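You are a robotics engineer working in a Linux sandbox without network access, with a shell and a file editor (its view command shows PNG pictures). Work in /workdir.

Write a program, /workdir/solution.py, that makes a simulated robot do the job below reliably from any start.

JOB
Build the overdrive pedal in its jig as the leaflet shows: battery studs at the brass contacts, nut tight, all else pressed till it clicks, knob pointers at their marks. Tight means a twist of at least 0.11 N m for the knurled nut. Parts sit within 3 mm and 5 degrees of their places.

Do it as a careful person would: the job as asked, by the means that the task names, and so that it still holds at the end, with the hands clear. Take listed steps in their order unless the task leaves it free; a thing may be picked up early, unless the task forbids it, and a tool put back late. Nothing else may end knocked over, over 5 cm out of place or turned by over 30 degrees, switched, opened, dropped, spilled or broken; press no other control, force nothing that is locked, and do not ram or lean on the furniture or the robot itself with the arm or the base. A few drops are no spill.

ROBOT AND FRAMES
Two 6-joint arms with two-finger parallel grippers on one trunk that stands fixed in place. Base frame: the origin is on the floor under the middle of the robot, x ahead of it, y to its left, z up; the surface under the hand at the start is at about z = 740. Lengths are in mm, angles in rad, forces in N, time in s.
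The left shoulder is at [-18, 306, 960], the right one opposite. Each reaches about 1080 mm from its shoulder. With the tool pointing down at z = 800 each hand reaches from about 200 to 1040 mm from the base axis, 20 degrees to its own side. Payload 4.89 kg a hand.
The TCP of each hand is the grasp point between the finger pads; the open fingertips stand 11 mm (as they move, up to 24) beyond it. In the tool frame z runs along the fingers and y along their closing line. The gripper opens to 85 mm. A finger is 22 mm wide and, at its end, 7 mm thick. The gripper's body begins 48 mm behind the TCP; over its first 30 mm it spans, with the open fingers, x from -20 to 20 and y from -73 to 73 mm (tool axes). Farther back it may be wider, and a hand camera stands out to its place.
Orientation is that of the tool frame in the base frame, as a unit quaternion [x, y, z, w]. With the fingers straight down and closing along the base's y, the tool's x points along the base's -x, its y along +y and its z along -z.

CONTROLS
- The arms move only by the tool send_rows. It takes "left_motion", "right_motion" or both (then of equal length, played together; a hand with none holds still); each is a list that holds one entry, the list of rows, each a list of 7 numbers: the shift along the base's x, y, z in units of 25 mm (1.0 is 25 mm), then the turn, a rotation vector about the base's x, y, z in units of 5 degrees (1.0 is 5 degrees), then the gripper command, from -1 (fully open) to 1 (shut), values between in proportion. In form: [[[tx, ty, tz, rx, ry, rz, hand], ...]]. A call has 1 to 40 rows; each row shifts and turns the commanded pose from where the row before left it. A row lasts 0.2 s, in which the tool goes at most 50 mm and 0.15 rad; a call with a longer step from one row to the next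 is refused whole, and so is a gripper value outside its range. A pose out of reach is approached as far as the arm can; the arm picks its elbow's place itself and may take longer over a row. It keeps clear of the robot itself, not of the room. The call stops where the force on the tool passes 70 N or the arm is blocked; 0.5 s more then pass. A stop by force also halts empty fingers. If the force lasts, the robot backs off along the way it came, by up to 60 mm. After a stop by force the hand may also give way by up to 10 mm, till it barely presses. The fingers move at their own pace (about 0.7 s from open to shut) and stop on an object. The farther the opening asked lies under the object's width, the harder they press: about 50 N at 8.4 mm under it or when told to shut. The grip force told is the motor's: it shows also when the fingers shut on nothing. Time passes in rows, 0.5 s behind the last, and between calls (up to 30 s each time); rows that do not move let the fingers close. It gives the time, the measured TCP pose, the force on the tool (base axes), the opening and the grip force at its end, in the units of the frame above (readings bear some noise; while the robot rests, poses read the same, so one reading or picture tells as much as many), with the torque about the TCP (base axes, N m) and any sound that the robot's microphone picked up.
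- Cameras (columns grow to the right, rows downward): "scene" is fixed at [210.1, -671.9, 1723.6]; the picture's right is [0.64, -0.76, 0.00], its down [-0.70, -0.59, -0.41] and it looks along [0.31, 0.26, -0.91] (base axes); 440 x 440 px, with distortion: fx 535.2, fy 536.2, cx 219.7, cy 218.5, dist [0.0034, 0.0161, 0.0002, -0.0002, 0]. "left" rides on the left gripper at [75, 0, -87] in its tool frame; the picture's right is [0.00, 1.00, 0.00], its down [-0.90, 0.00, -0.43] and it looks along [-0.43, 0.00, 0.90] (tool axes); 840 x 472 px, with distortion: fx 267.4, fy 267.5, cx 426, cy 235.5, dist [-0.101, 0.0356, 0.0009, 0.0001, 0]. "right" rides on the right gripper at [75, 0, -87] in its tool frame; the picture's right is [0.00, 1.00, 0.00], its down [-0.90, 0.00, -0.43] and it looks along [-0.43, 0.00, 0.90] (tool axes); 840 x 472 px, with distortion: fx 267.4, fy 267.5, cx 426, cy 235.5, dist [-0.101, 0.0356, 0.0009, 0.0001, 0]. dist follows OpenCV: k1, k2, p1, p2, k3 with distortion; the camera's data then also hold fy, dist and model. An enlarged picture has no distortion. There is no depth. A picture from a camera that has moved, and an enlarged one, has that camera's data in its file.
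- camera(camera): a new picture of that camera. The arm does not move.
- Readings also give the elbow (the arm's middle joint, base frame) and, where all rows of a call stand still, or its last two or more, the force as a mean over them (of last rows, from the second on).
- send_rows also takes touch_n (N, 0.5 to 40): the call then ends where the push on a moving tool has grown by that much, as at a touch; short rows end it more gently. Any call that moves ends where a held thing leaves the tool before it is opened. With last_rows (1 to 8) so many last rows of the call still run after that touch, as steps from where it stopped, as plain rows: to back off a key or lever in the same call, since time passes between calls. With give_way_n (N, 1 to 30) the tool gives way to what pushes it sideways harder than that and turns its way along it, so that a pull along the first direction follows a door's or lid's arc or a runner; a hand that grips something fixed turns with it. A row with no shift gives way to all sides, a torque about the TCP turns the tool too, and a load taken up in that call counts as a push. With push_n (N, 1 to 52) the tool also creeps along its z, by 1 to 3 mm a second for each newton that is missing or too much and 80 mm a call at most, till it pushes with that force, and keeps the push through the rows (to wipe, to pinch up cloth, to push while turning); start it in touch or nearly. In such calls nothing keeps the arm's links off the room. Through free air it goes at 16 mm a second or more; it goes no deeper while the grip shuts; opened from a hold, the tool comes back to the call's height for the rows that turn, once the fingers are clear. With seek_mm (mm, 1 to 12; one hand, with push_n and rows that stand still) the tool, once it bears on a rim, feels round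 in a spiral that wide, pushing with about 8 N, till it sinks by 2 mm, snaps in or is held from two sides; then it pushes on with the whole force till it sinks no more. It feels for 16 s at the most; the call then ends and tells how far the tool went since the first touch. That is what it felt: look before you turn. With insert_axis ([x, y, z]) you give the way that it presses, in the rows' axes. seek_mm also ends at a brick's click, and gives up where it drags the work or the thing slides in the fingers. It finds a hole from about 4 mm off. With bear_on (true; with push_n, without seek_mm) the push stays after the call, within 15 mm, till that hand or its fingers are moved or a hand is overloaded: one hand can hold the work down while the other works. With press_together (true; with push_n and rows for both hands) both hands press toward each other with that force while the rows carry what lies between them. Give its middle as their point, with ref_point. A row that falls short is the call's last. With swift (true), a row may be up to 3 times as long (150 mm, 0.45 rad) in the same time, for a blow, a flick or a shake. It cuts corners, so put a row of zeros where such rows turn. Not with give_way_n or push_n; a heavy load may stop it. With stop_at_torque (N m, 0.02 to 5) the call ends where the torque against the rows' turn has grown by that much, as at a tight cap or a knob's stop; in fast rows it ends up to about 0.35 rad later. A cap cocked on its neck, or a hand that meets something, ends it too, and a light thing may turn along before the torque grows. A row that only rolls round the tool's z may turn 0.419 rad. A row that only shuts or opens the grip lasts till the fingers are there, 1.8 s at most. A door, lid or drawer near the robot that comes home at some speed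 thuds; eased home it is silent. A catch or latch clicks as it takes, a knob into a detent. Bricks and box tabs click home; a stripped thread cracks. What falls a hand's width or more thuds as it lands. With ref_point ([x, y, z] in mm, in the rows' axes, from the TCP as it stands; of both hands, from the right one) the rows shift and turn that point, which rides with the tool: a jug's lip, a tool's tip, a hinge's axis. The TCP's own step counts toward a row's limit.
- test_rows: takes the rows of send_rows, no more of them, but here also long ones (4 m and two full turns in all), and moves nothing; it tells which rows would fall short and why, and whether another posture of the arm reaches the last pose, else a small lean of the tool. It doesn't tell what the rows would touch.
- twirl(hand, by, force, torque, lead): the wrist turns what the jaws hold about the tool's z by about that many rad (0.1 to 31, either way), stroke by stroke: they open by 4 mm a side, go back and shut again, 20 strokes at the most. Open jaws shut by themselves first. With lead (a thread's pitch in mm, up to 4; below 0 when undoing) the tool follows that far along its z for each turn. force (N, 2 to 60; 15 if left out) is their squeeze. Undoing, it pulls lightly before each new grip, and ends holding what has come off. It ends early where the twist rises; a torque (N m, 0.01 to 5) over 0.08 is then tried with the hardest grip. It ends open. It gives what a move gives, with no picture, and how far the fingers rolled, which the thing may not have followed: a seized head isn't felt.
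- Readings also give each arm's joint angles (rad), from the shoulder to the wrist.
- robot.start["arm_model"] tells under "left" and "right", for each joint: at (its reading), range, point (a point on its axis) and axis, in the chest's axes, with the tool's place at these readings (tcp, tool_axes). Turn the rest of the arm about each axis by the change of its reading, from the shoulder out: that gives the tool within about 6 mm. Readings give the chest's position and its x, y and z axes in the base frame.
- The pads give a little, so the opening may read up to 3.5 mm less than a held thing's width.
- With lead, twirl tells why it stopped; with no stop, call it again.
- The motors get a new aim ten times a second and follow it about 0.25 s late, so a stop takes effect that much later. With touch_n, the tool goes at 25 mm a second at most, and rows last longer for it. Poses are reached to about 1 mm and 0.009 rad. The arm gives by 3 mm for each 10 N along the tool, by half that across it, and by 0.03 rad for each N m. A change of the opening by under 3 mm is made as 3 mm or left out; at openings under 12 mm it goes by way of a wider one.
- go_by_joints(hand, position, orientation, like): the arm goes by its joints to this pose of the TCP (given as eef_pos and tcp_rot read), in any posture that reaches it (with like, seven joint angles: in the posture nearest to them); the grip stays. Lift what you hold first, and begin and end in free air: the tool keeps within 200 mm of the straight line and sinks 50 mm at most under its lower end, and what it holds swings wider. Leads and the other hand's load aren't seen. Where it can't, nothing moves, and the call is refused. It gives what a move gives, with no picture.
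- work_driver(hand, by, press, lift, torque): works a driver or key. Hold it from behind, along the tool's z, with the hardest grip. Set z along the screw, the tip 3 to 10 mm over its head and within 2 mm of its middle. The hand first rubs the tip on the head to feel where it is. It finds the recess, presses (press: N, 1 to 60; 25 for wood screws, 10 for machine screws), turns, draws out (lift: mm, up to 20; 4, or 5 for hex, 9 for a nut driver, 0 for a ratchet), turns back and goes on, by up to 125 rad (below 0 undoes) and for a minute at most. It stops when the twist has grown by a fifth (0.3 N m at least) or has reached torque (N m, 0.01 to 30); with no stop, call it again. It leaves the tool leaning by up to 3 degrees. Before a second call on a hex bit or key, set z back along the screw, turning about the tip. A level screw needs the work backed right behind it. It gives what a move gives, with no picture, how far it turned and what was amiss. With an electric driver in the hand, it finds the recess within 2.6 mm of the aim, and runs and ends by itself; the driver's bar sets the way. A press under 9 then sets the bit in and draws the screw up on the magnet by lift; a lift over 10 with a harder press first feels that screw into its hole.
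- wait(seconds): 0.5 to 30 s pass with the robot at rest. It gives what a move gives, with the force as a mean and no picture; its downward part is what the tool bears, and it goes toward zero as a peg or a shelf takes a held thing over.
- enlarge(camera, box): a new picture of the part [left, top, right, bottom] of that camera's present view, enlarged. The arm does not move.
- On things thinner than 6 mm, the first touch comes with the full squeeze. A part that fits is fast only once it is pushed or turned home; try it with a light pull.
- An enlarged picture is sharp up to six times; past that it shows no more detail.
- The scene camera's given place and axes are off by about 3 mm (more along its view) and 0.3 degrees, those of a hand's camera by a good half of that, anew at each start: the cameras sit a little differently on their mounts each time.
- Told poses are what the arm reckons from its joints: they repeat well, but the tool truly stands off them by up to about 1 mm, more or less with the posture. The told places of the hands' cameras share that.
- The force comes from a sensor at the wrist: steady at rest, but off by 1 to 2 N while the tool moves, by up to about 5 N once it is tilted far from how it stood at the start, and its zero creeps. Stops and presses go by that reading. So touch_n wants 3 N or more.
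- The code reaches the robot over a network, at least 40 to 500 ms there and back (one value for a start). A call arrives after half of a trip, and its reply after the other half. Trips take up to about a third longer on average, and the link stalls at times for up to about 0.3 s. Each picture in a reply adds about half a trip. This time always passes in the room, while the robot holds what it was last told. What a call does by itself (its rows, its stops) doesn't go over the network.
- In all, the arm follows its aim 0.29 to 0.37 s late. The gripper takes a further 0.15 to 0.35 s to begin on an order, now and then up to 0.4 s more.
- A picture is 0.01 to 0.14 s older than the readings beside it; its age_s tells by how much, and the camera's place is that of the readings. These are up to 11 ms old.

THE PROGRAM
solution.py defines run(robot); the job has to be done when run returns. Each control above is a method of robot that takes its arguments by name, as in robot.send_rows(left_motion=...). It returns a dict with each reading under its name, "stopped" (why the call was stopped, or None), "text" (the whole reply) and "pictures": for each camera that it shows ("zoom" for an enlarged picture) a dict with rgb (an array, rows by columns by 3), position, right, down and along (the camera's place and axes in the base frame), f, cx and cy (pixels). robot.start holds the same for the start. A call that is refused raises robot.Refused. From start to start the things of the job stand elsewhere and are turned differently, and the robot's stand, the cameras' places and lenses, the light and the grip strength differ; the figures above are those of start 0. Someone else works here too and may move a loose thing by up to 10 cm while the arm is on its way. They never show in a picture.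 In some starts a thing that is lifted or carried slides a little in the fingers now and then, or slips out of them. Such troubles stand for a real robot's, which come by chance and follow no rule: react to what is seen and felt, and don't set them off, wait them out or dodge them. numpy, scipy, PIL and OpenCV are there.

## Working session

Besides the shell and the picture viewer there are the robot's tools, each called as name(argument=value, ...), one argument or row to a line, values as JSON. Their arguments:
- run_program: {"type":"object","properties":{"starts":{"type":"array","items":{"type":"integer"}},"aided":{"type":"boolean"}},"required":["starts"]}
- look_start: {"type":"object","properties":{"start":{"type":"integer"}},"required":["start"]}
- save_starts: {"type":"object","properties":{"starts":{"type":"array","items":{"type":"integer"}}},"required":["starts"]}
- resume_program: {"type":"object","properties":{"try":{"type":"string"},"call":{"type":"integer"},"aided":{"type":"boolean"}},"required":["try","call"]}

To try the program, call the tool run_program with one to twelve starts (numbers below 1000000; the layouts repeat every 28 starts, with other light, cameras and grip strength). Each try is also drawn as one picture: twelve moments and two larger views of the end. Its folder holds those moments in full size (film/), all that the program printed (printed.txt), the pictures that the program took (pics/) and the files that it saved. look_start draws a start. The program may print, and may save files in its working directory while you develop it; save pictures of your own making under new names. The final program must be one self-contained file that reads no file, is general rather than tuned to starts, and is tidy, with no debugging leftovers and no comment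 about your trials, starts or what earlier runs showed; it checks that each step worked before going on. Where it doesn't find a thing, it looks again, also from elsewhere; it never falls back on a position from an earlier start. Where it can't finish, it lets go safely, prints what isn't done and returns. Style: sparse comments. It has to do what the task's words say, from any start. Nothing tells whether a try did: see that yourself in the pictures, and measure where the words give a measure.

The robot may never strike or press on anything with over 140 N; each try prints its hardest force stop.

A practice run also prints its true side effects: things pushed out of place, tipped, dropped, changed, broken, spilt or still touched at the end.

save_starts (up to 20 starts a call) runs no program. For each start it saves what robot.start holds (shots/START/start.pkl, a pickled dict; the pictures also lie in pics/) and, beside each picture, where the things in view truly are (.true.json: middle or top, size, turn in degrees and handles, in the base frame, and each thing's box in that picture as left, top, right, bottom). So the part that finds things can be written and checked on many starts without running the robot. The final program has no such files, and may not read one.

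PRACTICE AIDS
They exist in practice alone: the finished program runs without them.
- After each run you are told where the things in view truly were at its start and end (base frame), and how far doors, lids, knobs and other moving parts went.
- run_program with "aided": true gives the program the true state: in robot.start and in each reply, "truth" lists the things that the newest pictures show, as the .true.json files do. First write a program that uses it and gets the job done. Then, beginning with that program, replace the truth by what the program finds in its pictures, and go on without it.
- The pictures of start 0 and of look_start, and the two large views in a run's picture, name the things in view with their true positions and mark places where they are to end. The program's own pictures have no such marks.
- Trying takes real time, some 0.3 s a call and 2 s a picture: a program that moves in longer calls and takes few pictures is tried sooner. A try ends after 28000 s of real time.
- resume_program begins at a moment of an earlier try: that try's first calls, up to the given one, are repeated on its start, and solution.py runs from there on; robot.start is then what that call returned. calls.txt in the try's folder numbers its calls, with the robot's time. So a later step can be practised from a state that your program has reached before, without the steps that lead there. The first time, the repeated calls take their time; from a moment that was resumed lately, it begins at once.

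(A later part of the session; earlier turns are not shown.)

```bash
cd /workdir && cat src/h_build.py
```

```text
# ---------------------------------------------------------------- building

LEAD, TIGHT, WRIST_END = 1.5, 0.165, 2.9


class Builder(Planner):
    """Takes each part to its seat. held is the pose of the part in the hand, in the tool's frame."""

    def __init__(self, robot):
        super().__init__(robot)
        self.part = self.grasp = self.held = None

    def hold(self, held):
        self.held = held
        self.load = None if held is None else apply(held, self.part.shape.points[::3])

    def holding(self):
        return self.held is not None and -4 < self.arm.width - self.grasp.width < 2.5

    def rise(self, height):
        arm = self.arm
        goal = shifted(arm.aim, upward(arm.aim) * height)
        stopped = arm.move(goal, step=5, touch_n=12)['stopped']
        if stopped and self.held is None and np.linalg.norm(arm.force) < 5:
            stopped = arm.move(goal, step=5, touch_n=12)['stopped']
        if stopped:
            raise Trouble(f'lifting ended early: {stopped}')

    def pick(self, part, grasp):
        arm = grasp.arm
        self.take_up(arm)
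        self.travel(shifted(grasp.pick, upward(grasp.pick) * 45), grasp.opening)
        views, others = [arm.view(part.centre, part.radius + 8)], self.surroundings(part)
        T = fit(part.shape, part.pose, views, (2, 1.2, 0.8), others, (part.pose, (1.5, 1.5, 0.1, 0.003, 0.003, 0.005), np.eye(3)))
        if support(part.shape, T, views, others, 0.4)[0] < 0.35:
            raise Trouble('it is no longer where it was seen')
        goal = shifted(grasp.pick, apply(T, part.shape.centre) - part.centre)
        arm.move(shifted(goal, upward(goal) * 35), goal, step=5, touch_n=7)
        if np.linalg.norm((arm.tool - goal)[:3, 3]) > 2.5:
            raise Trouble('the fingers met something')
        arm.trim(goal, 0.7)
        astray = inv(arm.tool) @ goal
        arm.set_width(0)
        self.part, self.grasp, part.doubt = part, grasp, 8.0
        self.hold(shifted(astray, -Y * astray[1, 3]) @ inv(grasp.tool))
        if not self.holding():
            raise Trouble('the grasp missed')
        part.pose = None
        self.rise(20)

    def let_go(self, width):
        """Opens where the part stands and lifts the hand clear of it."""
        arm = self.arm
        if np.linalg.norm(arm.force) > 4:
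            arm.push(2)
        arm.set_width(width)
        self.hold(None)
        self.rise(45)

    def put_down(self, P):
        arm, part = self.arm, self.part
        goal = P @ inv(self.held)
        self.travel(shifted(goal, Z * 16))
        arm.move(shifted(goal, -Z * 2.5), step=2, touch_n=4)
        P = arm.tool @ self.held
        part.pose, part.doubt = turn(rotvec(swing(P[:3, :3] @ part.rest(P), Z)), apply(P, part.shape.centre)) @ P, 7.0
        self.let_go(self.grasp.width + 8.5)

    def sight_plate(self, others=()):
        """Takes the plate's pose anew from where the hand stands."""
        view = self.arm.view(self.plate[:3, 3] + Z * self.built.centre[2], 75)
        prior = self.plate, (1, 1, 0.15, 0.002, 0.002, 0.005), np.eye(3)
        self.plate = fit(self.built, self.plate, [view], (2, 1.2, 0.7), others, prior)

    def sight_held(self):
        """Takes the held part's pose anew; tells whether it is still as it was grasped."""
        arm, shape = self.arm, self.part.shape
        views = [arm.view(apply(arm.tool @ self.held, shape.centre), self.part.radius + 10)]
        tool = views[0].tool
        P, axes = tool @ self.held, tool[:3, :3]
        kept = fit(shape, P, views, (2, 1.2, 0.7), prior=(P, (1, 0.3, 0.03, 0.001, 0.001, 0.02), axes))
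        starts = [tool @ turn(Y * a, Z * 15) @ shifted(self.held, X * x) for a in (-0.15, 0, 0.15) for x in (-4, 0, 4)]
        slid = max((fit(shape, T, views, (4, 2.5, 1.5, 0.8), prior=(T, (4, 0.3, 3, 0.002, 0.2, 0.02), axes)) for T in starts),
                   key=lambda T: support(shape, T, views, within=0.4)[0])
        scores = [support(shape, T, views, within=0.4)[0] for T in (kept, slid)]
        firm = scores[1] < 1.25 * scores[0] + 0.03
        self.hold(inv(tool) @ (kept if firm else slid))
        return firm and scores[0] > 0.2 and np.linalg.norm(apply(kept, shape.centre) - apply(P, shape.centre)) < 2.5

    def height(self, seat):
        """How far the held part is above its seat."""
        return (inv(self.plate @ seat) @ self.arm.tool @ self.held)[2, 3]

    def lower(self, seat):
        """Lines the held part up over its seat and brings it down till it bears there."""
        arm, part = self.arm, self.part
        hover = shifted(self.plate @ seat @ inv(self.held), Z * (part.lead_in + 6))
        if part.radius > 40:
            self.travel(shifted(hover @ pose(Y * 65), Z * max(45 - part.lead_in, 0)))
        else:
            self.travel(hover)
        if not self.sight_held() and self.setbacks < 3:
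            raise Trouble('it has slipped in the fingers')
        self.sight_plate([(part.shape, arm.tool @ self.held)])
        goal = self.plate @ seat @ inv(self.held)
        self.travel(shifted(goal, Z * (part.lead_in + 3)))
        arm.trim(shifted(goal, Z * (part.lead_in + 3)), 0.7)
        for _ in range(3):
            arm.move(shifted(goal, -Z * 1.5), step=2.5, touch_n=6)
            if not self.holding():
                raise Trouble('it has left the fingers')
            if self.height(seat) > part.catch + 2:
                arm.push(8)
            if self.height(seat) < part.catch + 2:
                return
            arm.send([arm.aim] * 3, push_n=10, seek_mm=2.5)
            goal = pose((*arm.aim[:2, 3], goal[2, 3]), goal[:3, :3])
        raise Trouble('it does not go down to its seat')

    def push_home(self, forces, snaps):
        """Pushes harder and harder till the count of clicks is reached."""
        for force in forces:
            if self.arm.snaps < snaps:
                self.arm.push(force)
        return self.arm.snaps >= snaps

    def press(self, part, seat, snaps):
        """Presses a part that lies in its place home with the fingertips."""
        arm, (point, width) = self.arm, part.press
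        far, spot = heading(self.plate[:3, 1]), apply(self.plate @ seat, point)
        poses = [pose(spot + Z * fingertip(width), hand_axes(far + a * np.pi / 2)) for a in range(4)]
        poses = [T for T in poses if self.gaps(apply(shifted(T, Z * 1.5), finger_points(width))).min() > 0.3
                 and arm.kin.reaches(shifted(T, Z * 45))]
        if not poses:
            return False
        goal = min(poses, key=lambda T: abs(arm.kin.inverse(T)[5] - arm.kin.inverse(arm.aim)[5]))
        self.travel(shifted(goal, Z * 48), width)
        arm.trim(shifted(goal, Z * 48), 0.7)
        arm.move(shifted(goal, -Z * 2), step=4, touch_n=6)
        if abs(arm.tool[2, 3] - goal[2, 3] - part.catch) < 2.5 and not self.push_home((18, 30, 42, 52), snaps):
            arm.move(shifted(arm.aim, -Z * 3.5), step=1.2)
        arm.push(2)
        self.rise(48)
        return arm.snaps >= snaps

    def twist(self):
        return np.mean([self.arm.call('wait', seconds=0.5) and self.arm.twist for _ in range(3)])

    def regrip(self, axis, tip):
        """Lets the nut go, rolls the wrist back and takes it again; gives the torque reading of the free hand."""
        arm = self.arm
        arm.push(1, 2)
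        arm.set_width(self.grasp.width + 8)
        arm.roll(-WRIST_END - arm.wrist)
        goal = pose((*axis, tip + fingertip(self.grasp.width)), hand_axes(heading(-arm.tool[:3, 0])))
        arm.move(goal)
        arm.trim(goal, 0.7)
        zero = self.twist()
        arm.set_width(0)
        if not self.holding():
            raise Trouble('the nut is not between the fingers')
        return zero

    def screw(self, seat):
        """Turns the nut down stroke by stroke, slowly at the last, till it is tight."""
        arm, part = self.arm, self.part
        arm.push(6)
        axis, floor = arm.tool[:2, 3], apply(self.plate, seat[:3, 3])[2]
        to_go, zero = part.catch / LEAD * 2 * np.pi, None
        while to_go > -5 * np.pi:
            if zero is None or arm.wrist > WRIST_END - 0.1:
                zero = self.regrip(axis, floor + part.tip + max(to_go, 0) * LEAD / (2 * np.pi))
            before, free = arm.wrist, WRIST_END - arm.wrist
            if to_go > 4.5:
                reply = arm.roll(min(free, to_go - 4), push_n=6, stop_at_torque=0.12)
            else:
                reply = arm.roll(min(free, 2), 0.1, push_n=6, stop_at_torque=0.08)
            to_go -= arm.wrist - before
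            if reply['stopped'] or arm.twist - zero > 0.1:
                if arm.wrist > WRIST_END - 0.5:
                    zero = self.regrip(axis, floor + part.tip + max(to_go, 0) * LEAD / (2 * np.pi))
                for _ in range(14):
                    twist = self.twist() - zero
                    if twist > TIGHT:
                        return
                    if twist < 0.04 and _ > 2:
                        break
                    arm.roll(0.035, push_n=6)
        raise Trouble('the nut does not get tight')

    def sits(self, part, seat, spare=0.0):
        """Looks whether a part sits in its place, or at most spare above it."""
        self.sight_plate([(part.shape, self.plate @ seat)])
        S, others = self.plate @ seat, [(self.built, self.plate)]
        views = [self.arm.view(apply(S, part.shape.centre), part.radius + 8)]
        T = fit(part.shape, S, views, (3, 2, 1.2, 0.7), others, (S, (0.2, 0.2, 3, 0.004, 0.004, 0.1), np.eye(3)))
        off = inv(S) @ T
        seen = support(part.shape, T, views, others, 0.4)[0]
        return seen > 0.3 and np.linalg.norm(off[:3, 3]) < 2.8 + spare and np.linalg.norm(rotvec(off)) < 5 * DEG

    def fit_in(self, part, grasp, seat):
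        arm, snaps = self.arm, self.arm.snaps + 1
        self.lower(seat)
        if part.name == 'nut':
            self.screw(seat)
        elif part.name == 'battery':
            arm.push(8)
        elif not self.push_home((10,) if part.name == 'board' else (12, 22, 32, 42, 52), snaps) and part.press is None:
            raise Trouble('it did not click')
        part.pose, part.doubt = self.plate @ seat, 0.0
        part.fast = part.name == 'nut' or arm.snaps >= snaps
        self.let_go(grasp.release)
        self.finish(part, seat)

    def finish(self, part, seat):
        """Sees to it that a part that has been let go on its seat is home."""
        if not part.fast and part.press is not None:
            if not self.sits(part, seat, part.catch):
                raise Trouble('it does not lie on its seat')
            part.fast = self.press(part, seat, self.arm.snaps + 1)
            if not part.fast:
                raise Trouble('it did not click')
        if not self.sits(part, seat):
            raise Trouble('it does not sit in its place')
        part.fitted = True
        self.built.include(part.shape, seat[:3, 3])

    def relocate(self, part):
        """Sets a part down in the open, nearer to upright; tells whether a way to do so was found."""
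        plans = [self.to_mat(part, arm) for arm in self.arms]
        _, grasp, P = max(plans, key=lambda plan: plan[0] + 3 * (plan[1] is not None and plan[1].arm is self.arm))
        if grasp is not None:
            self.pick(part, grasp)
            self.put_down(P)
        return grasp is not None

    def advance(self, part):
        """One step toward having a part fitted."""
        if part.fast:
            self.calibrate()
            return self.finish(part, part.seat)
        self.inspect(part)
        for arm in sorted(self.arms, key=lambda arm: arm is not self.arm):
            plan = self.to_seat(part, arm)
            if plan:
                self.pick(part, plan[0])
                return self.fit_in(part, *plan)
        if not self.relocate(part):
            near = min(self.loose(part), key=lambda p: np.linalg.norm(p.centre - part.centre) - p.radius, default=None)
            if near is not None:
                self.inspect(near)
            if near is None or not self.relocate(near):
                raise Trouble('no way to grasp it was found')

    def recover(self):
        """Frees the hand after a mishap; what it still holds goes back on the mat."""
        arm, part = self.arm, self.part
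        if self.holding():
            if np.linalg.norm(arm.force) > 4:
                arm.move(arm.tool)
            self.rise(part.lead_in + 10)
            up = (self.grasp.pick @ inv(self.grasp.tool))[2, :3]
            P = self.landing(part, self.grasp, Z if up[2] > 0.5 else up, self.free_spots(part, arm))
            if P is None:
                raise Trouble('there is no room to set it down')
            return self.put_down(P)
        if self.held is not None:
            if part.pose is None:
                part.pose, part.doubt = arm.tool @ self.held, 18.0
                part.pose[2, 3] = TABLE + MAT_THICK
            self.hold(None)
            arm.set_width(max(self.grasp.opening, arm.width + 4.5))
        self.rise(30)

    def install(self, part):
        self.setbacks = 0
        for _ in range(14):
            try:
                if self.held is not None:
                    self.recover()
                self.advance(part)
            except Trouble as trouble:
                print(f'{part.name}: {trouble}')
                self.setbacks += 1
                try:
                    self.recover()
                except Trouble as further:
                    print(f'{part.name}: {further}')
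            if part.fitted:
                return
        raise Trouble(f'the {part.name} could not be fitted')

    def withdraw(self):
        """Leaves the hands empty and clear of the work."""
        arm = self.arm
        if arm is not None:
            if self.holding():
                arm.move(shifted(arm.aim, -Z * 150), step=4, touch_n=4)
                self.let_go(self.grasp.width + 8)
            arm.move(shifted(arm.aim, Z * 80), step=5, touch_n=12)


def run(robot):
    builder = Builder(robot)
    try:
        builder.look_round(robot.start)
        for part in builder.parts:
            builder.install(part)
    except Trouble as trouble:
        print(f'stopping: {trouble}')
    builder.withdraw()
    missing = [part.name for part in builder.parts if not part.fitted]
    print('not done: ' + ', '.join(missing) if missing else 'the pedal is built')
```

```bash
cd /workdir && cat src/d_arm.py src/c_parts.py
```

```text
# ---------------------------------------------------------------- arms

GIVE = 0.15  # mm for each newton across the tool, twice that along it


class Kinematics:
    """Forward and inverse kinematics of one arm, in the posture family that it starts in."""

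    def __init__(self, model, chest):
        real = [i for i, a in enumerate(model['axis']) if np.linalg.norm(a) > 0.5]
        self.points = apply(chest, np.array(model['point'])[real])
        self.axes = np.array([unit(chest[:3, :3] @ model['axis'][i]) for i in real])
        self.zero = np.array(model['at'])[real]
        self.limits = np.array(model['range'])[real]
        self.tool = chest @ pose(model['tcp'], Rotation.from_matrix(np.transpose(model['tool_axes'])).as_matrix())
        p, a = self.points, self.axes
        self.base, self.handed = p[0], np.sign(a[5] @ self.tool[:3, 2])
        self.wrist = p[5] + a[5] * ((p[4] - p[5]) @ a[5])
        self.offset = (self.wrist - p[0]) @ a[1]
        self.ahead = np.cross(a[1], Z) * np.sign(np.cross(a[1], Z) @ (self.wrist - p[0]))

    def balls(self, T):
        """Balls (x, y, z, radius) along the forearm and wrist."""
        p, n = self.points, self.axes[1]
        line = [p[2] + n * ((p[3] - p[2]) @ n), p[3], p[4], self.wrist, p[5]]
        moved = np.eye(4)
        for i, q in enumerate(self.inverse(T)[:5] - self.zero[:5]):
            moved = moved @ turn(self.axes[i] * q, p[i])
            for k in {2: (0, 1), 3: (2, 3), 4: (4,)}.get(i, ()):
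                line[k] = apply(moved, line[k])
        along = [(a + (b - a) * s, 60) for a, b in zip(line[:3], line[1:4]) for s in (0.4, 0.7, 1)]
        return np.array([(*point, radius) for point, radius in along + [((line[3] + line[4]) / 2, 45)]])

    def inverse(self, T):
        p, a, n = self.points, self.axes, self.axes[1]
        G = T @ inv(self.tool)
        to_wrist = (apply(G, self.wrist) - p[0]) * (1, 1, 0)
        radial = to_wrist @ to_wrist - self.offset ** 2
        if radial < 100 ** 2:
            return None
        q = np.zeros(6)
        q[0] = angle_about(a[0], self.ahead * np.sqrt(radial) + n * self.offset, to_wrist)
        G = turn(-a[0] * q[0], p[0]) @ G
        roll_axis = G[:3, :3] @ a[5]
        if abs(roll_axis @ n) > 0.95:
            return None
        pitch = angle_about(n, np.cross(n, a[5]), np.cross(n, roll_axis))
        rest = rot(-n * pitch) @ G[:3, :3]
        q[4] = angle_about(a[4], a[5], rest @ a[5])
        q[5] = angle_about(a[5], n, rot(-a[4] * q[4]) @ rest @ n)
        goal = apply(G, self.wrist) + rot(n * pitch) @ (p[3] - self.wrist) - p[1]
        upper, fore, goal = (v - n * (v @ n) for v in (p[2] - p[1], p[3] - p[2], goal))
        bend = (goal @ goal - upper @ upper - fore @ fore) / (2 * np.linalg.norm(upper) * np.linalg.norm(fore))
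        if abs(bend) > 1:
            return None
        bent = angle_about(n, upper, fore)
        elbow = np.sign(bent) * np.arccos(bend) - bent
        shoulder = angle_about(n, upper + rot(n * elbow) @ fore, goal)
        q[1:4] = np.array([shoulder, elbow, pitch - shoulder - elbow]) * np.sign(a[1:4] @ n)
        middle = self.limits.mean(axis=1)
        return wrap(q + self.zero - middle) + middle

    def reaches(self, T, slack=1.0):
        q = self.inverse(T)
        margin = np.array([0.1, 0.1, 0.06, 0.1, 0.1, 0.06]) * slack
        return (q is not None and q[2] > 0.2 * slack + 0.1
                and bool(np.all((q > self.limits[:, 0] + margin) & (q < self.limits[:, 1] - margin))))

    def path(self, start, goal, step):
        """Poses along a straight line; the roll goes the way round that the wrist allows."""
        q0, q1 = self.inverse(start), self.inverse(goal)
        lean = rotvec(swing(start[:3, 2], goal[:3, 2]))
        roll = angle_about(goal[:3, 2], rot(lean) @ start[:3, 0], goal[:3, 0])
        if q0 is not None and q1 is not None:
            wanted = (q1[5] - q0[5]) * self.handed
            roll = wanted + wrap(roll - wanted)
        shift = goal[:3, 3] - start[:3, 3]
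        count = int(np.ceil(max(np.linalg.norm(shift) / step, np.hypot(np.linalg.norm(lean), roll) / 0.13, 1)))
        return [pose(start[:3, 3] + shift * s, rot(lean * s) @ start[:3, :3] @ rot(Z * roll * s))
                for s in np.arange(1, count + 1) / count]


class Arm:
    """One arm with its gripper and camera. aim is the commanded pose, tool the measured one."""

    def __init__(self, robot, side, readings):
        self.robot, self.side, self.readings = robot, side, readings
        start = robot.start
        chest = pose(start['chest position'], np.transpose(start['chest axes']))
        self.kin = Kinematics(start['arm_model'][side], chest)
        self.aim = self.tool
        self.grip = -1.0
        self.lens = start['pictures'][side]
        self.told_mount = inv(self.kin.tool) @ camera_pose(self.lens)
        self.mount = self.told_mount
        self.calibrated = False
        self.snaps = self.pops = 0

    @property
    def tool(self):
        R = Rotation.from_quat(self.readings[self.side + '_tcp_rot']).as_matrix()
        return pose(self.readings[self.side + '_eef_pos'], R)

    @property
    def width(self):
        return self.readings[self.side + '_grip_width']

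    @property
    def force(self):
        return np.array(self.readings[self.side + '_wrist_force'])

    @property
    def twist(self):
        """The torque against a clockwise roll."""
        return -float(self.tool[:3, 2] @ self.readings[self.side + '_moment'])

    @property
    def wrist(self):
        """The last joint's angle, growing with a clockwise roll."""
        return self.readings[self.side + '_joint angles'][-1] * self.kin.handed

    def call(self, control, **arguments):
        try:
            reply = getattr(self.robot, control)(**arguments)
        except self.robot.Refused as refusal:
            raise Trouble(f'{control} was refused: {refusal}')
        self.readings.update(reply)
        sounds = ' '.join(line for line in reply['text'].splitlines() if line.startswith('heard'))
        self.snaps += sounds.count('snap') + sounds.count('click')
        self.pops += sounds.count('pop')
        return reply

    def send(self, poses, **options):
        """Plays a list of poses, each a row; gives the reply of the last call."""
        for first in range(0, len(poses), 40):
            rows = []
            for T in poses[first:first + 40]:
                spin = rotvec(T[:3, :3] @ self.aim[:3, :3].T)
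                rows.append([*map(float, (T - self.aim)[:3, 3] / 25), *map(float, spin / (5 * DEG)), self.grip])
                self.aim = T
            reply = self.call('send_rows', **{self.side + '_motion': [rows]}, **options)
            if not self.settle(reply['stopped'] or 'push_n' in options):
                break
        return reply

    def settle(self, afresh):
        """Draws the reckoned aim to what is measured, less the arm's give; tells whether the two agreed."""
        tool, force = self.tool, self.force
        if np.linalg.norm(force) > 3 and (afresh or np.linalg.norm(force) > 8):
            tool = shifted(tool, -GIVE * (force + tool[:3, 2] * (force @ tool[:3, 2])))
        shift, spin = (tool - self.aim)[:3, 3], rotvec(tool @ inv(self.aim))
        agreed = not afresh and np.linalg.norm(shift) < 4 and np.linalg.norm(spin) < 0.05
        share = 0.6 if agreed else 1.0
        self.aim = pose(self.aim[:3, 3] + share * shift, rot(share * spin) @ self.aim[:3, :3])
        return agreed

    def route(self, goals, step):
        poses = []
        for goal in goals:
            poses += self.kin.path(poses[-1] if poses else self.aim, goal, step)
        return poses

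    def move(self, *goals, step=40.0, **options):
        return self.send(self.route(goals, step), **options)

    def trim(self, goal, within=0.45):
        """Repeats a short move till the hand stands where it should."""
        for _ in range(3):
            if np.linalg.norm((self.tool - goal)[:3, 3]) > within:
                self.move(goal)

    def push(self, force, rows=4):
        """Pushes down. Bending under the load, the arm would drag its hand outward; that is made up for."""
        outward = unit((self.tool[:3, 3] - self.kin.base) * (1, 1, 0))
        sideways = self.force * (1, 1, 0) - 0.25 * outward * (force - self.force[2])
        return self.send([shifted(self.aim, GIVE * sideways * min(k / 2, 1)) for k in range(1, rows + 1)], push_n=force)

    def roll(self, by, step=0.4, **options):
        count = int(np.ceil(abs(by) / step - 1e-6)) or 1
        return self.send([self.aim @ turn(Z * by * (i + 1) / count) for i in range(count)], **options)

    def set_width(self, width):
        self.grip = float(np.clip(1 - width / 42.5, -1, 1))
        return self.send([self.aim])

    def view(self, point, radius):
        """An enlarged picture of what lies within radius of a point."""
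        x, y, depth = apply(inv(self.tool @ self.mount), point)
        lens = self.lens
        r2 = (x * x + y * y) / depth ** 2
        scale = lens['f'] * (1 + lens['dist'][0] * r2 + lens['dist'][1] * r2 * r2) / depth
        half = np.clip(radius * scale * np.sqrt(1 + r2), 36, 230)
        rows, columns = lens['rgb'].shape[:2]
        u = np.clip(lens['cx'] + x * scale, half, columns - half)
        v = np.clip(lens['cy'] + y * scale, half, rows - half)
        box = [int(u - half), int(v - half), int(u + half), int(v + half)]
        picture = self.call('enlarge', camera=self.side, box=box)['pictures']['zoom']
        tool = camera_pose(picture) @ inv(self.told_mount)
        return View(picture, tool @ self.mount, tool, self.width)

    def whole_view(self):
        picture = self.call('camera', camera=self.side)['pictures'][self.side]
        return whole_view(picture, camera_pose(picture) @ inv(self.told_mount), self.width)

    def eye_at(self, eye, yaw, lean):
        """The tool pose that puts the camera at a point."""
        R = hand_axes(yaw, lean)
        return pose(eye - R @ self.mount[:3, 3], R)


# ---------------------------------------------------------------- the loose parts

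class Part:
    """A loose part: its looks, how it is handled, its seat on the plate, and where it is now.

    colour is its colour beside a mat of grey 70; ups are the directions of it that may point up; twins are turns
    that leave it looking nearly the same. A pinch is (closing line, width, middle, half sides) of two opposite
    faces; a round part's may have any heading. tip is the fingertips' height on it. Above its seat it may meet a rim
    at lead_in, and should go freely down to catch. press is a point to press on, with the opening for that.
    """

    def __init__(self, name, shape, seat, colour, ups, twins, pinches, tip, lead_in, catch, press=None, body=None):
        self.name, self.shape, self.seat, self.colour = name, shape, pose(seat), np.array(colour, float)
        self.pinches, self.tip, self.lead_in, self.catch, self.press = pinches, tip, lead_in, catch, press
        self.body, self.round = body or shape, not len(shape.boxes)
        self.radius = np.linalg.norm(shape.points - shape.centre, axis=1).max()
        self.cell = float(np.clip(self.radius / 13, 1, 3))
        self.attitudes = attitudes(ups, min(15 * DEG, 3 * self.cell / self.radius))
        self.twins = [np.eye(4)] + [turn(v * DEG, self.body.centre) for v in twins]
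        self.pose, self.doubt, self.misses = None, 0.0, []
        self.fast = self.fitted = False

    @property
    def centre(self):
        return apply(self.pose, self.shape.centre)

    def rest(self, T):
        """Which of its directions points up once it lies flat, from a pose near that."""
        up = T[2, :3]
        rests = [Z, -Z] + ([unit(up * (1, 1, 0))] if self.round else [X, -X, Y, -Y])
        return max(rests, key=lambda rest: rest @ up)

    def seats(self, grasp):
        """Its poses on the plate that all count as seated."""
        if self.name in ('nut', 'cap'):
            return [self.seat @ turn(Z * (a - heading(grasp.tool[:3, 1]))) for a in np.arange(4) * np.pi / 2]
        return [self.seat @ turn(Z * a) for a in ((0, np.pi) if self.name == 'chip' else (0,))]

    def likeness(self, colours):
        """From 0 to 1: how like its own the given logarithmic colours are."""
        own = np.log((self.colour + 12) / 82)
        tint = own - own.mean()
        apart = colours - own
        brighter = apart.mean(-1, keepdims=True)
        spread = 0.25 * np.linalg.norm(tint) + 0.16
        return np.exp(-0.5 * (((apart - brighter) ** 2).sum(-1) / spread ** 2 + (brighter[..., 0] / 0.45) ** 2))


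def kit():
    """The parts in the order of the leaflet."""
    meridian = [rot(X * a * DEG) @ Z for a in range(0, 181, 15)]
    rolls = [Z * a for a in range(15, 360, 15)]
    flips = [level(a * DEG) * 180 for a in np.arange(0, 180, 7.5)]
    return [
        Part('board', board_shape(), (0, 0, 12), (25, 75, 40), around(Z, 12), [],
             [(X, 18, (*SWITCH, 10), (0, 9, 8))], tip=9, lead_in=6.5, catch=1, press=((0, -1, 2.1), 27)),
        Part('chip', chip_shape(), (0, 1.3, 16.5), (42, 39, 37), around(Z, 20) + around(Y, 25) + [-Z, X],
             [X * 90, X * 180, X * 270],
             [(X, 20, Z * 4.5, (0, 4.4, 4.5)), (Y, 9, Z * 4.5, (10, 0, 4.5)), (Z, 9, Z * 4.5, (10, 4.4, 0))],
             tip=3.5, lead_in=3, catch=2.6),
        Part('battery', battery_shape(), (-1, -43.8, 4.5), (100, 45, 145), around(Z, 17) + [Y, -Y],
             [Z * 180, Y * 180, X * 180],
             [(X, 46, (1, 0, 8.2), (0, 12, 8.2)), (Y, 25.7, Z * 8.2, (21, 0, 8.2)), (Z, 16.4, Z * 8.2, (21, 12, 0))],
             tip=11.5, lead_in=11, catch=0),
        Part('cover', cover_shape(), (0, 0, 4.5), (25, 110, 110), around(Z, 13), [Z * 180],
             [(X, 56, Z * 14, (0, 45, 14))], tip=15, lead_in=51, catch=2.2, press=((0, 2.6, 28), 0)),
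        Part('nut', nut_shape(), (*SWITCH, 33.4), (110, 75, 20), meridian[:7], [X * 180],
             [(X, 25, Z * 4.5, Z * 4.5)], tip=2.5, lead_in=22, catch=9),
        Part('cap', cap_shape(), (*SWITCH, 46.5), (135, 135, 135), meridian, [X * 180],
             [(X, 21, Z * 5.5, Z * 5.5)], tip=2.5, lead_in=9, catch=2.7, press=(Z * 12, 0)),
        *(Part(f'{name} knob', knob_shape(), (*SHAFTS[name], 34), colour, meridian, rolls + flips,
               [(X, 16.3, Z * 7.5, Z * 7.5)], tip=5, lead_in=13, catch=2.7, press=(Z * 16, 0), body=knob_body())
          for name, colour in (('red', (165, 25, 30)), ('blue', (35, 75, 155)), ('yellow', (195, 160, 25))))]
```

```bash
cd /workdir && cat src/e_bench.py src/f_find.py
```

```text
# ---------------------------------------------------------------- the bench and moving over it

class Bench:
    """What is known of the table and the things on it, and safe moves among them."""

    def __init__(self, robot):
        readings = dict(robot.start)
        self.arms = [Arm(robot, side, readings) for side in ('right', 'left')]
        self.arm = None
        self.jig = self.plate = self.leaflet = None
        self.mat, self.built = mat_shape(), plate_shape()
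        self.parts = kit()
        self.load = None

    def loose(self, without=None):
        return [part for part in self.parts if part is not without and part.pose is not None and not part.fitted]

    def gaps(self, points, without=None):
        """How far each point is from everything on the table, one part left out."""
        if self.jig is None:
            return points[:, 2] - TABLE - LEAFLET[2]
        local = apply(inv(self.jig), points)
        gaps = [local[:, 2] + MAT_THICK, self.mat.distance(local), self.built.distance(apply(inv(self.plate), points))]
        if self.leaflet is None:
            beside, before, up = -1e3, MAT_Y[1] - local[:, 1], local[:, 2] + MAT_THICK
        else:
            x, y, up = apply(inv(self.leaflet), points).T
            beside, before = np.abs(x) - LEAFLET[0], np.abs(y) - LEAFLET[1]
        slope = unit((LEAFLET[2], LEAFLET[1]))
        gaps.append(np.maximum(np.maximum(beside, up - LEAFLET[2]), before * slope[0] + up * slope[1]) - 4)
        gaps += [part.shape.distance(apply(inv(part.pose), points)) - part.doubt for part in self.loose(without)]
        return np.min(gaps, axis=0)

    def clearance(self, arm, T, width):
        """The least gap around the arm, its hand and what it carries."""
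        if not arm.kin.reaches(T, 0.5):
            return -np.inf
        hand, links = hand_balls(width), arm.kin.balls(T)
        points = np.vstack([hand[:, :3], finger_points(width)[::3]] + ([] if self.load is None else [self.load]))
        gaps = self.gaps(np.vstack([links[:, :3], apply(T, points)]))
        gaps[:len(links) + len(hand)] -= np.r_[links[:, 3], hand[:, 3]]
        return gaps.min()

    def lowest(self, T, width):
        return apply(T, finger_points(width) if self.load is None else self.load)[:, 2].min()

    def travel(self, goal, width=None):
        """Goes to a pose by the first clear way: rising, crossing and sinking, perhaps by way of the mat's front."""
        arm = self.arm
        start, span = arm.aim, max(arm.width, width or 0)
        needed = min(12, self.clearance(arm, start, arm.width) - 1, self.clearance(arm, goal, span) - 1)
        floor = TABLE + MAT_THICK + 52
        near = np.linalg.norm((goal - start)[:2, 3]) < 15
        for more, detour in itertools.product((0, 40, 100, 200, 300), (None, start, goal)):
            ends = [shifted(T, Z * (more + (0 if near else max(floor - self.lowest(T, span), 0)))) for T in (start, goal)]
            if detour is not None:
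                if self.jig is None:
                    continue
                front = (*apply(self.jig, (0, MAT_Y[0], 0))[:2], max(T[2, 3] for T in ends))
                ends[1:1] = [pose(front, T[:3, :3]) for T in (start, goal)] if detour is start else [pose(front, goal[:3, :3])]
            ways = [T for T, before in zip(ends + [goal], [start] + ends) if np.abs(T - before).max() > 1e-3]
            poses = arm.route(ways or [goal], 45.0)
            if all(self.clearance(arm, T, span) >= needed for T in poses):
                break
        else:
            raise Trouble('no clear way was found')
        if width is not None:
            arm.grip = float(np.clip(1 - width / 42.5, -1, 1))
        reply = arm.send(poses)
        if reply['stopped'] or np.linalg.norm((arm.tool - goal)[:3, 3]) > 6:
            raise Trouble(f'a move ended early: {reply["stopped"]}')

    def use(self, arm):
        """Makes one arm the working one, with the other folded out of its way."""
        if arm is self.arm:
            return
        self.arm = next(a for a in self.arms if a is not arm)
        outward = np.sign(self.arm.kin.base[1]) * 50 * DEG
        self.travel(pose(self.arm.kin.base + 420 * level(outward) + Z * 190, hand_axes(outward / 2)))
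        self.arm = arm

    def stand(self, arm, eyes, yaws, leans):
        """The first pose that is within reach and clear, with the camera at one of the given points."""
        for lean, eye, yaw in itertools.product(leans, eyes, yaws):
            T = arm.eye_at(eye, yaw, lean * DEG)
            if arm.kin.reaches(T) and self.clearance(arm, T, 85) > 15:
                return T
        return None


# ---------------------------------------------------------------- finding things

class Scout(Bench):
    """Finds the jig, the leaflet and the loose parts."""

    def sweep(self, x, y=-180):
        """Pictures of the whole mat from high above a point of it."""
        arm, far = self.arm, heading(self.jig[:3, 1])
        eyes = [apply(self.jig, (x * share, y - back, 400)) for share in (1, 0.6, 0.2) for back in (0, 50, 100)]
        T = self.stand(arm, eyes, [far], (10, 20, 30))
        if T is None:
            raise Trouble('the mat is out of reach')
        self.travel(T, 85)
        return [arm.view(apply(self.jig, (*p, 0)), 135) for p in itertools.product((-300, 0, 300), (-105, 115))]

    def find_jig(self, start):
        """Finds the mat in the first pictures, or in new ones, and fits the jig on it; gives the pictures used."""
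        wide = [whole_view(start['pictures'][arm.side], arm.tool, arm.width) for arm in self.arms]
        wide.append(whole_view(start['pictures']['scene'], pose(Z * 9000), 0))
        shape = mat_shape().include(self.built, (0, 0, 0))
        for bearing in (0, -35, 35, -70, None):
            self.jig = self.plate = T = find_mat(wide)
            try:
                self.use(min(self.arms, key=lambda arm: np.linalg.norm(arm.kin.base - T[:3, 3])))
                views = self.sweep(-160)
                wide.append(self.arm.whole_view())
                for seen, reaches in ((wide[-1:], (30, 20, 12, 8)), (views, (6, 4, 2.5, 1.5))):
                    T = fit(shape, T, seen, reaches, prior=(T, (30, 30, 1, 0.002, 0.002, 0.2), np.eye(3)))
                if support(self.built, T, views, within=1.0)[0] > 0.25:
                    self.jig = self.plate = T
                    return views, wide[-1]
            except Trouble as trouble:
                print(f'looking for the jig: {trouble}')
            if bearing is not None:
                self.jig = None
                self.use(self.arms[bearing > 0])
                self.travel(pose(450 * level(bearing * DEG) + Z * 1120, hand_axes(bearing * DEG, 10 * DEG)))
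                wide.append(self.arm.whole_view())
        raise Trouble('the jig was not found')

    def calibrate(self):
        """Finds how the working arm's camera really sits, from three sides of the jig."""
        arm, far, views = self.arm, heading(self.jig[:3, 1]), []
        for yaw, eye in ((60, (110, -65, 180)), (0, (0, -30, 220)), (-60, (-110, -65, 180))):
            eyes = [apply(self.jig, eye) - back * level(far) for back in (0, 40, 80, 120)]
            T = self.stand(arm, eyes, [far + yaw * DEG, far + yaw * DEG / 2], (0, 10, 20, 30))
            if T is not None:
                self.travel(T, 85)
                views.append(arm.view(self.plate[:3, 3] + Z * self.built.centre[2], 90))
        if len(views) > 1:
            self.plate, arm.mount = adjust_mount(self.built, self.plate, views, arm.told_mount)
        arm.calibrated = True
        return views

    def take_up(self, arm):
        self.use(arm)
        if not arm.calibrated:
            self.calibrate()

    def look_round(self, start):
        views, first = self.find_jig(start)
        views += self.sweep(160)
        wide = [first, self.arm.whole_view()]
        self.leaflet = find_leaflet(wide, self.jig)
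        close = self.calibrate()
        for view in views + wide:
            view.camera = view.tool @ self.arm.mount
        prior = self.plate, (1, 1, 0.1, 0.001, 0.001, 0.02), np.eye(3)
        self.jig = fit(self.mat, self.plate, views + close, (4, 2.5, 1.5), prior=prior)
        self.leaflet = find_leaflet(wide, self.jig)
        self.locate(views)

    def survey(self, again=0):
        """Looks for all the loose parts anew, each time from other places."""
        places = [(-160, -180), (160, -180), (-230, -40), (230, -40), (-60, -60), (60, -260)]
        self.locate([view for k in (0, 1) for view in self.sweep(*places[(2 * again + k) % len(places)])])

    def locate(self, views):
        """Gives each loose part its likeliest pose in a set of pictures, the plainest parts first."""
        overview = Overview(views, self.jig)
        overview.blank(apply(self.jig, np.vstack([jig_shape().points, self.built.points])))
        overview.blank(apply(self.leaflet, leaflet_shape().points))
        for bar in BARS:
            overview.blank(apply(self.jig, list(itertools.product(*bar))))
        wanted = [part for part in self.parts if not part.fitted]
        for part in wanted:
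            part.pose = None
        for part in sorted(wanted, key=lambda p: (-(p.radius // 20), -p.colour.std(), -p.colour.mean())):
            best = 0.0
            for score, spot in overview.spots(part, 4):
                if part.pose is not None and best > 60 * score ** 2 * part.radius:
                    break
                seen = best_views(views, spot)
                if seen and all(np.linalg.norm((spot - miss)[:2]) > 12 for miss in part.misses):
                    weight, T = self.match(part, seen, spot, 6 + 0.35 * part.radius)
                    if score ** 2 * max(weight + 15, 1) > best and score > 0.015:
                        best, part.pose, part.doubt = score ** 2 * max(weight + 15, 1), T, 2.0
            if part.pose is not None:
                overview.blank(apply(part.pose, part.shape.points))

    def lookouts(self, arm, part):
        """Two poses that show a part from close by on either side."""
        centre, R, far = part.centre, part.pose[:3, :3], heading(self.jig[:3, 1])
        telling = R[:, 2] if abs(R[2, 2]) < 0.5 else R[:, 1] * (part.name == 'chip')
        yaws = far + np.array([0, 30, -30, 60, -60, 90, -90]) * DEG
        yaws = sorted(yaws, key=lambda yaw: abs(level(yaw) @ telling) > 0.55)
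        height = 160 + part.radius
        for lean, yaw in itertools.product((0, 12, 24, 36), yaws):
            eyes = [centre + rot(Z * yaw) @ (-50 - 2.5 * lean, side * 100, height) for side in (1, -1)]
            poses = [self.stand(arm, [eye], [yaw], [lean]) for eye in eyes]
            if all(T is not None for T in poses):
                return sorted(poses, key=lambda T: np.linalg.norm((T - arm.aim)[:3, 3]))
        return None

    def close_look(self, part):
        """Takes a part's pose from close by; tells whether it was there."""
        for arm in sorted(self.arms, key=lambda arm: arm is not self.arm):
            if self.lookouts(arm, part):
                self.take_up(arm)
                break
        else:
            return False
        views = []
        for T in self.lookouts(arm, part) or ():
            self.travel(T, 85)
            views.append(arm.view(part.centre, part.radius + part.doubt + 8))
        _, T = self.match(part, views, part.centre, 5 + part.doubt + part.cell)
        if support(part.shape, T, views, self.surroundings(part), 0.4)[0] < 0.38:
            return False
        part.pose, part.doubt, part.misses = T, 0.0, []
        return True

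    def inspect(self, part):
        """Makes sure of a part's pose, searching for it if it is not where it was."""
        for again in range(5):
            if part.pose is not None:
                if self.close_look(part):
                    return
                if again:
                    part.misses.append(part.centre)
            self.survey(again)
        raise Trouble('it was not found')

    def surroundings(self, without=None):
        return [(self.mat, self.jig), (self.built, self.plate)] + [(p.shape, p.pose) for p in self.loose(without)]

    def alight(self, part, T, views, others, reaches):
        """Fits a part, which lies flat unless there is something for it to lean on."""
        T = fit(part.shape, T, views, reaches, others)
        tilt = rotvec(swing(T[:3, :3] @ part.rest(T), Z))
        lying = turn(tilt, apply(T, part.shape.centre)) @ T
        points = apply(lying, part.shape.points)
        x, y, _ = apply(inv(self.jig), points).T
        outside = np.maximum(np.abs(x) - MAT_X[1], np.abs(y - np.mean(MAT_Y)) - np.ptp(MAT_Y) / 2)
        floor = self.jig[2, 3] - MAT_THICK * (outside.mean() > 0)
        landed = shifted(lying, Z * (floor - points[:, 2].min()))
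        raised = apply(landed, part.shape.points) * (1, 1, 0) + Z * (floor + 4)
        if outside.min() > 2 or outside.max() < -2:
            if all(shape.distance(apply(inv(U), raised)).min() > 2.5 for shape, U in others):
                return fit(part.shape, landed, views, reaches, others, (landed, (9, 9, 0.3, 0.002, 0.002, 0.4), np.eye(3)))
        if np.linalg.norm(tilt) * part.radius < 2.2:
            return fit(part.shape, lying, views, reaches, others, (lying, (9, 9, 2, 0.002, 0.002, 0.4), np.eye(3)))
        return T

    def match(self, part, views, spot, reach):
        """The best pose of a part near a spot, with the evidence for it."""
        others = [(shape, T) for shape, T in self.surroundings(part)
                  if shape.distance(apply(inv(T), [spot]))[0] < part.radius + reach + 50]
        found = sorted(scan(part.body, part.attitudes, views, spot, reach, part.cell), key=lambda f: -f[0])
        columns, poses = slice(2, 3) if part.round else slice(0, 3), []
        for _, T in found:
            if len(poses) < 4 and all(np.abs(T - U)[:3, columns].max() > 0.35 for U in poses):
                poses.append(T)
        poses = [fit(part.body, T, views, (2 * part.cell, 1.4 * part.cell, 1.2), others) for T in poses]
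        poses.sort(key=lambda T: -evidence(part.body, T, views, 0.5, others))
        poses = [T @ twin for T in poses[:3] for twin in part.twins]
        poses.sort(key=lambda T: -evidence(part.shape, T, views, 0.7, others))
        poses = [self.alight(part, T, views, others, (2.2, 1.4, 0.9)) for T in poses[:6]]
        scores = [evidence(part.shape, T, views, 0.35, others) for T in poses]
        scores = [s * (1 if abs(self.gaps(apply(T, part.shape.points), part).min()) < 5 else 0.3) for s, T in zip(scores, poses)]
        return max(scores), poses[np.argmax(scores)]
```

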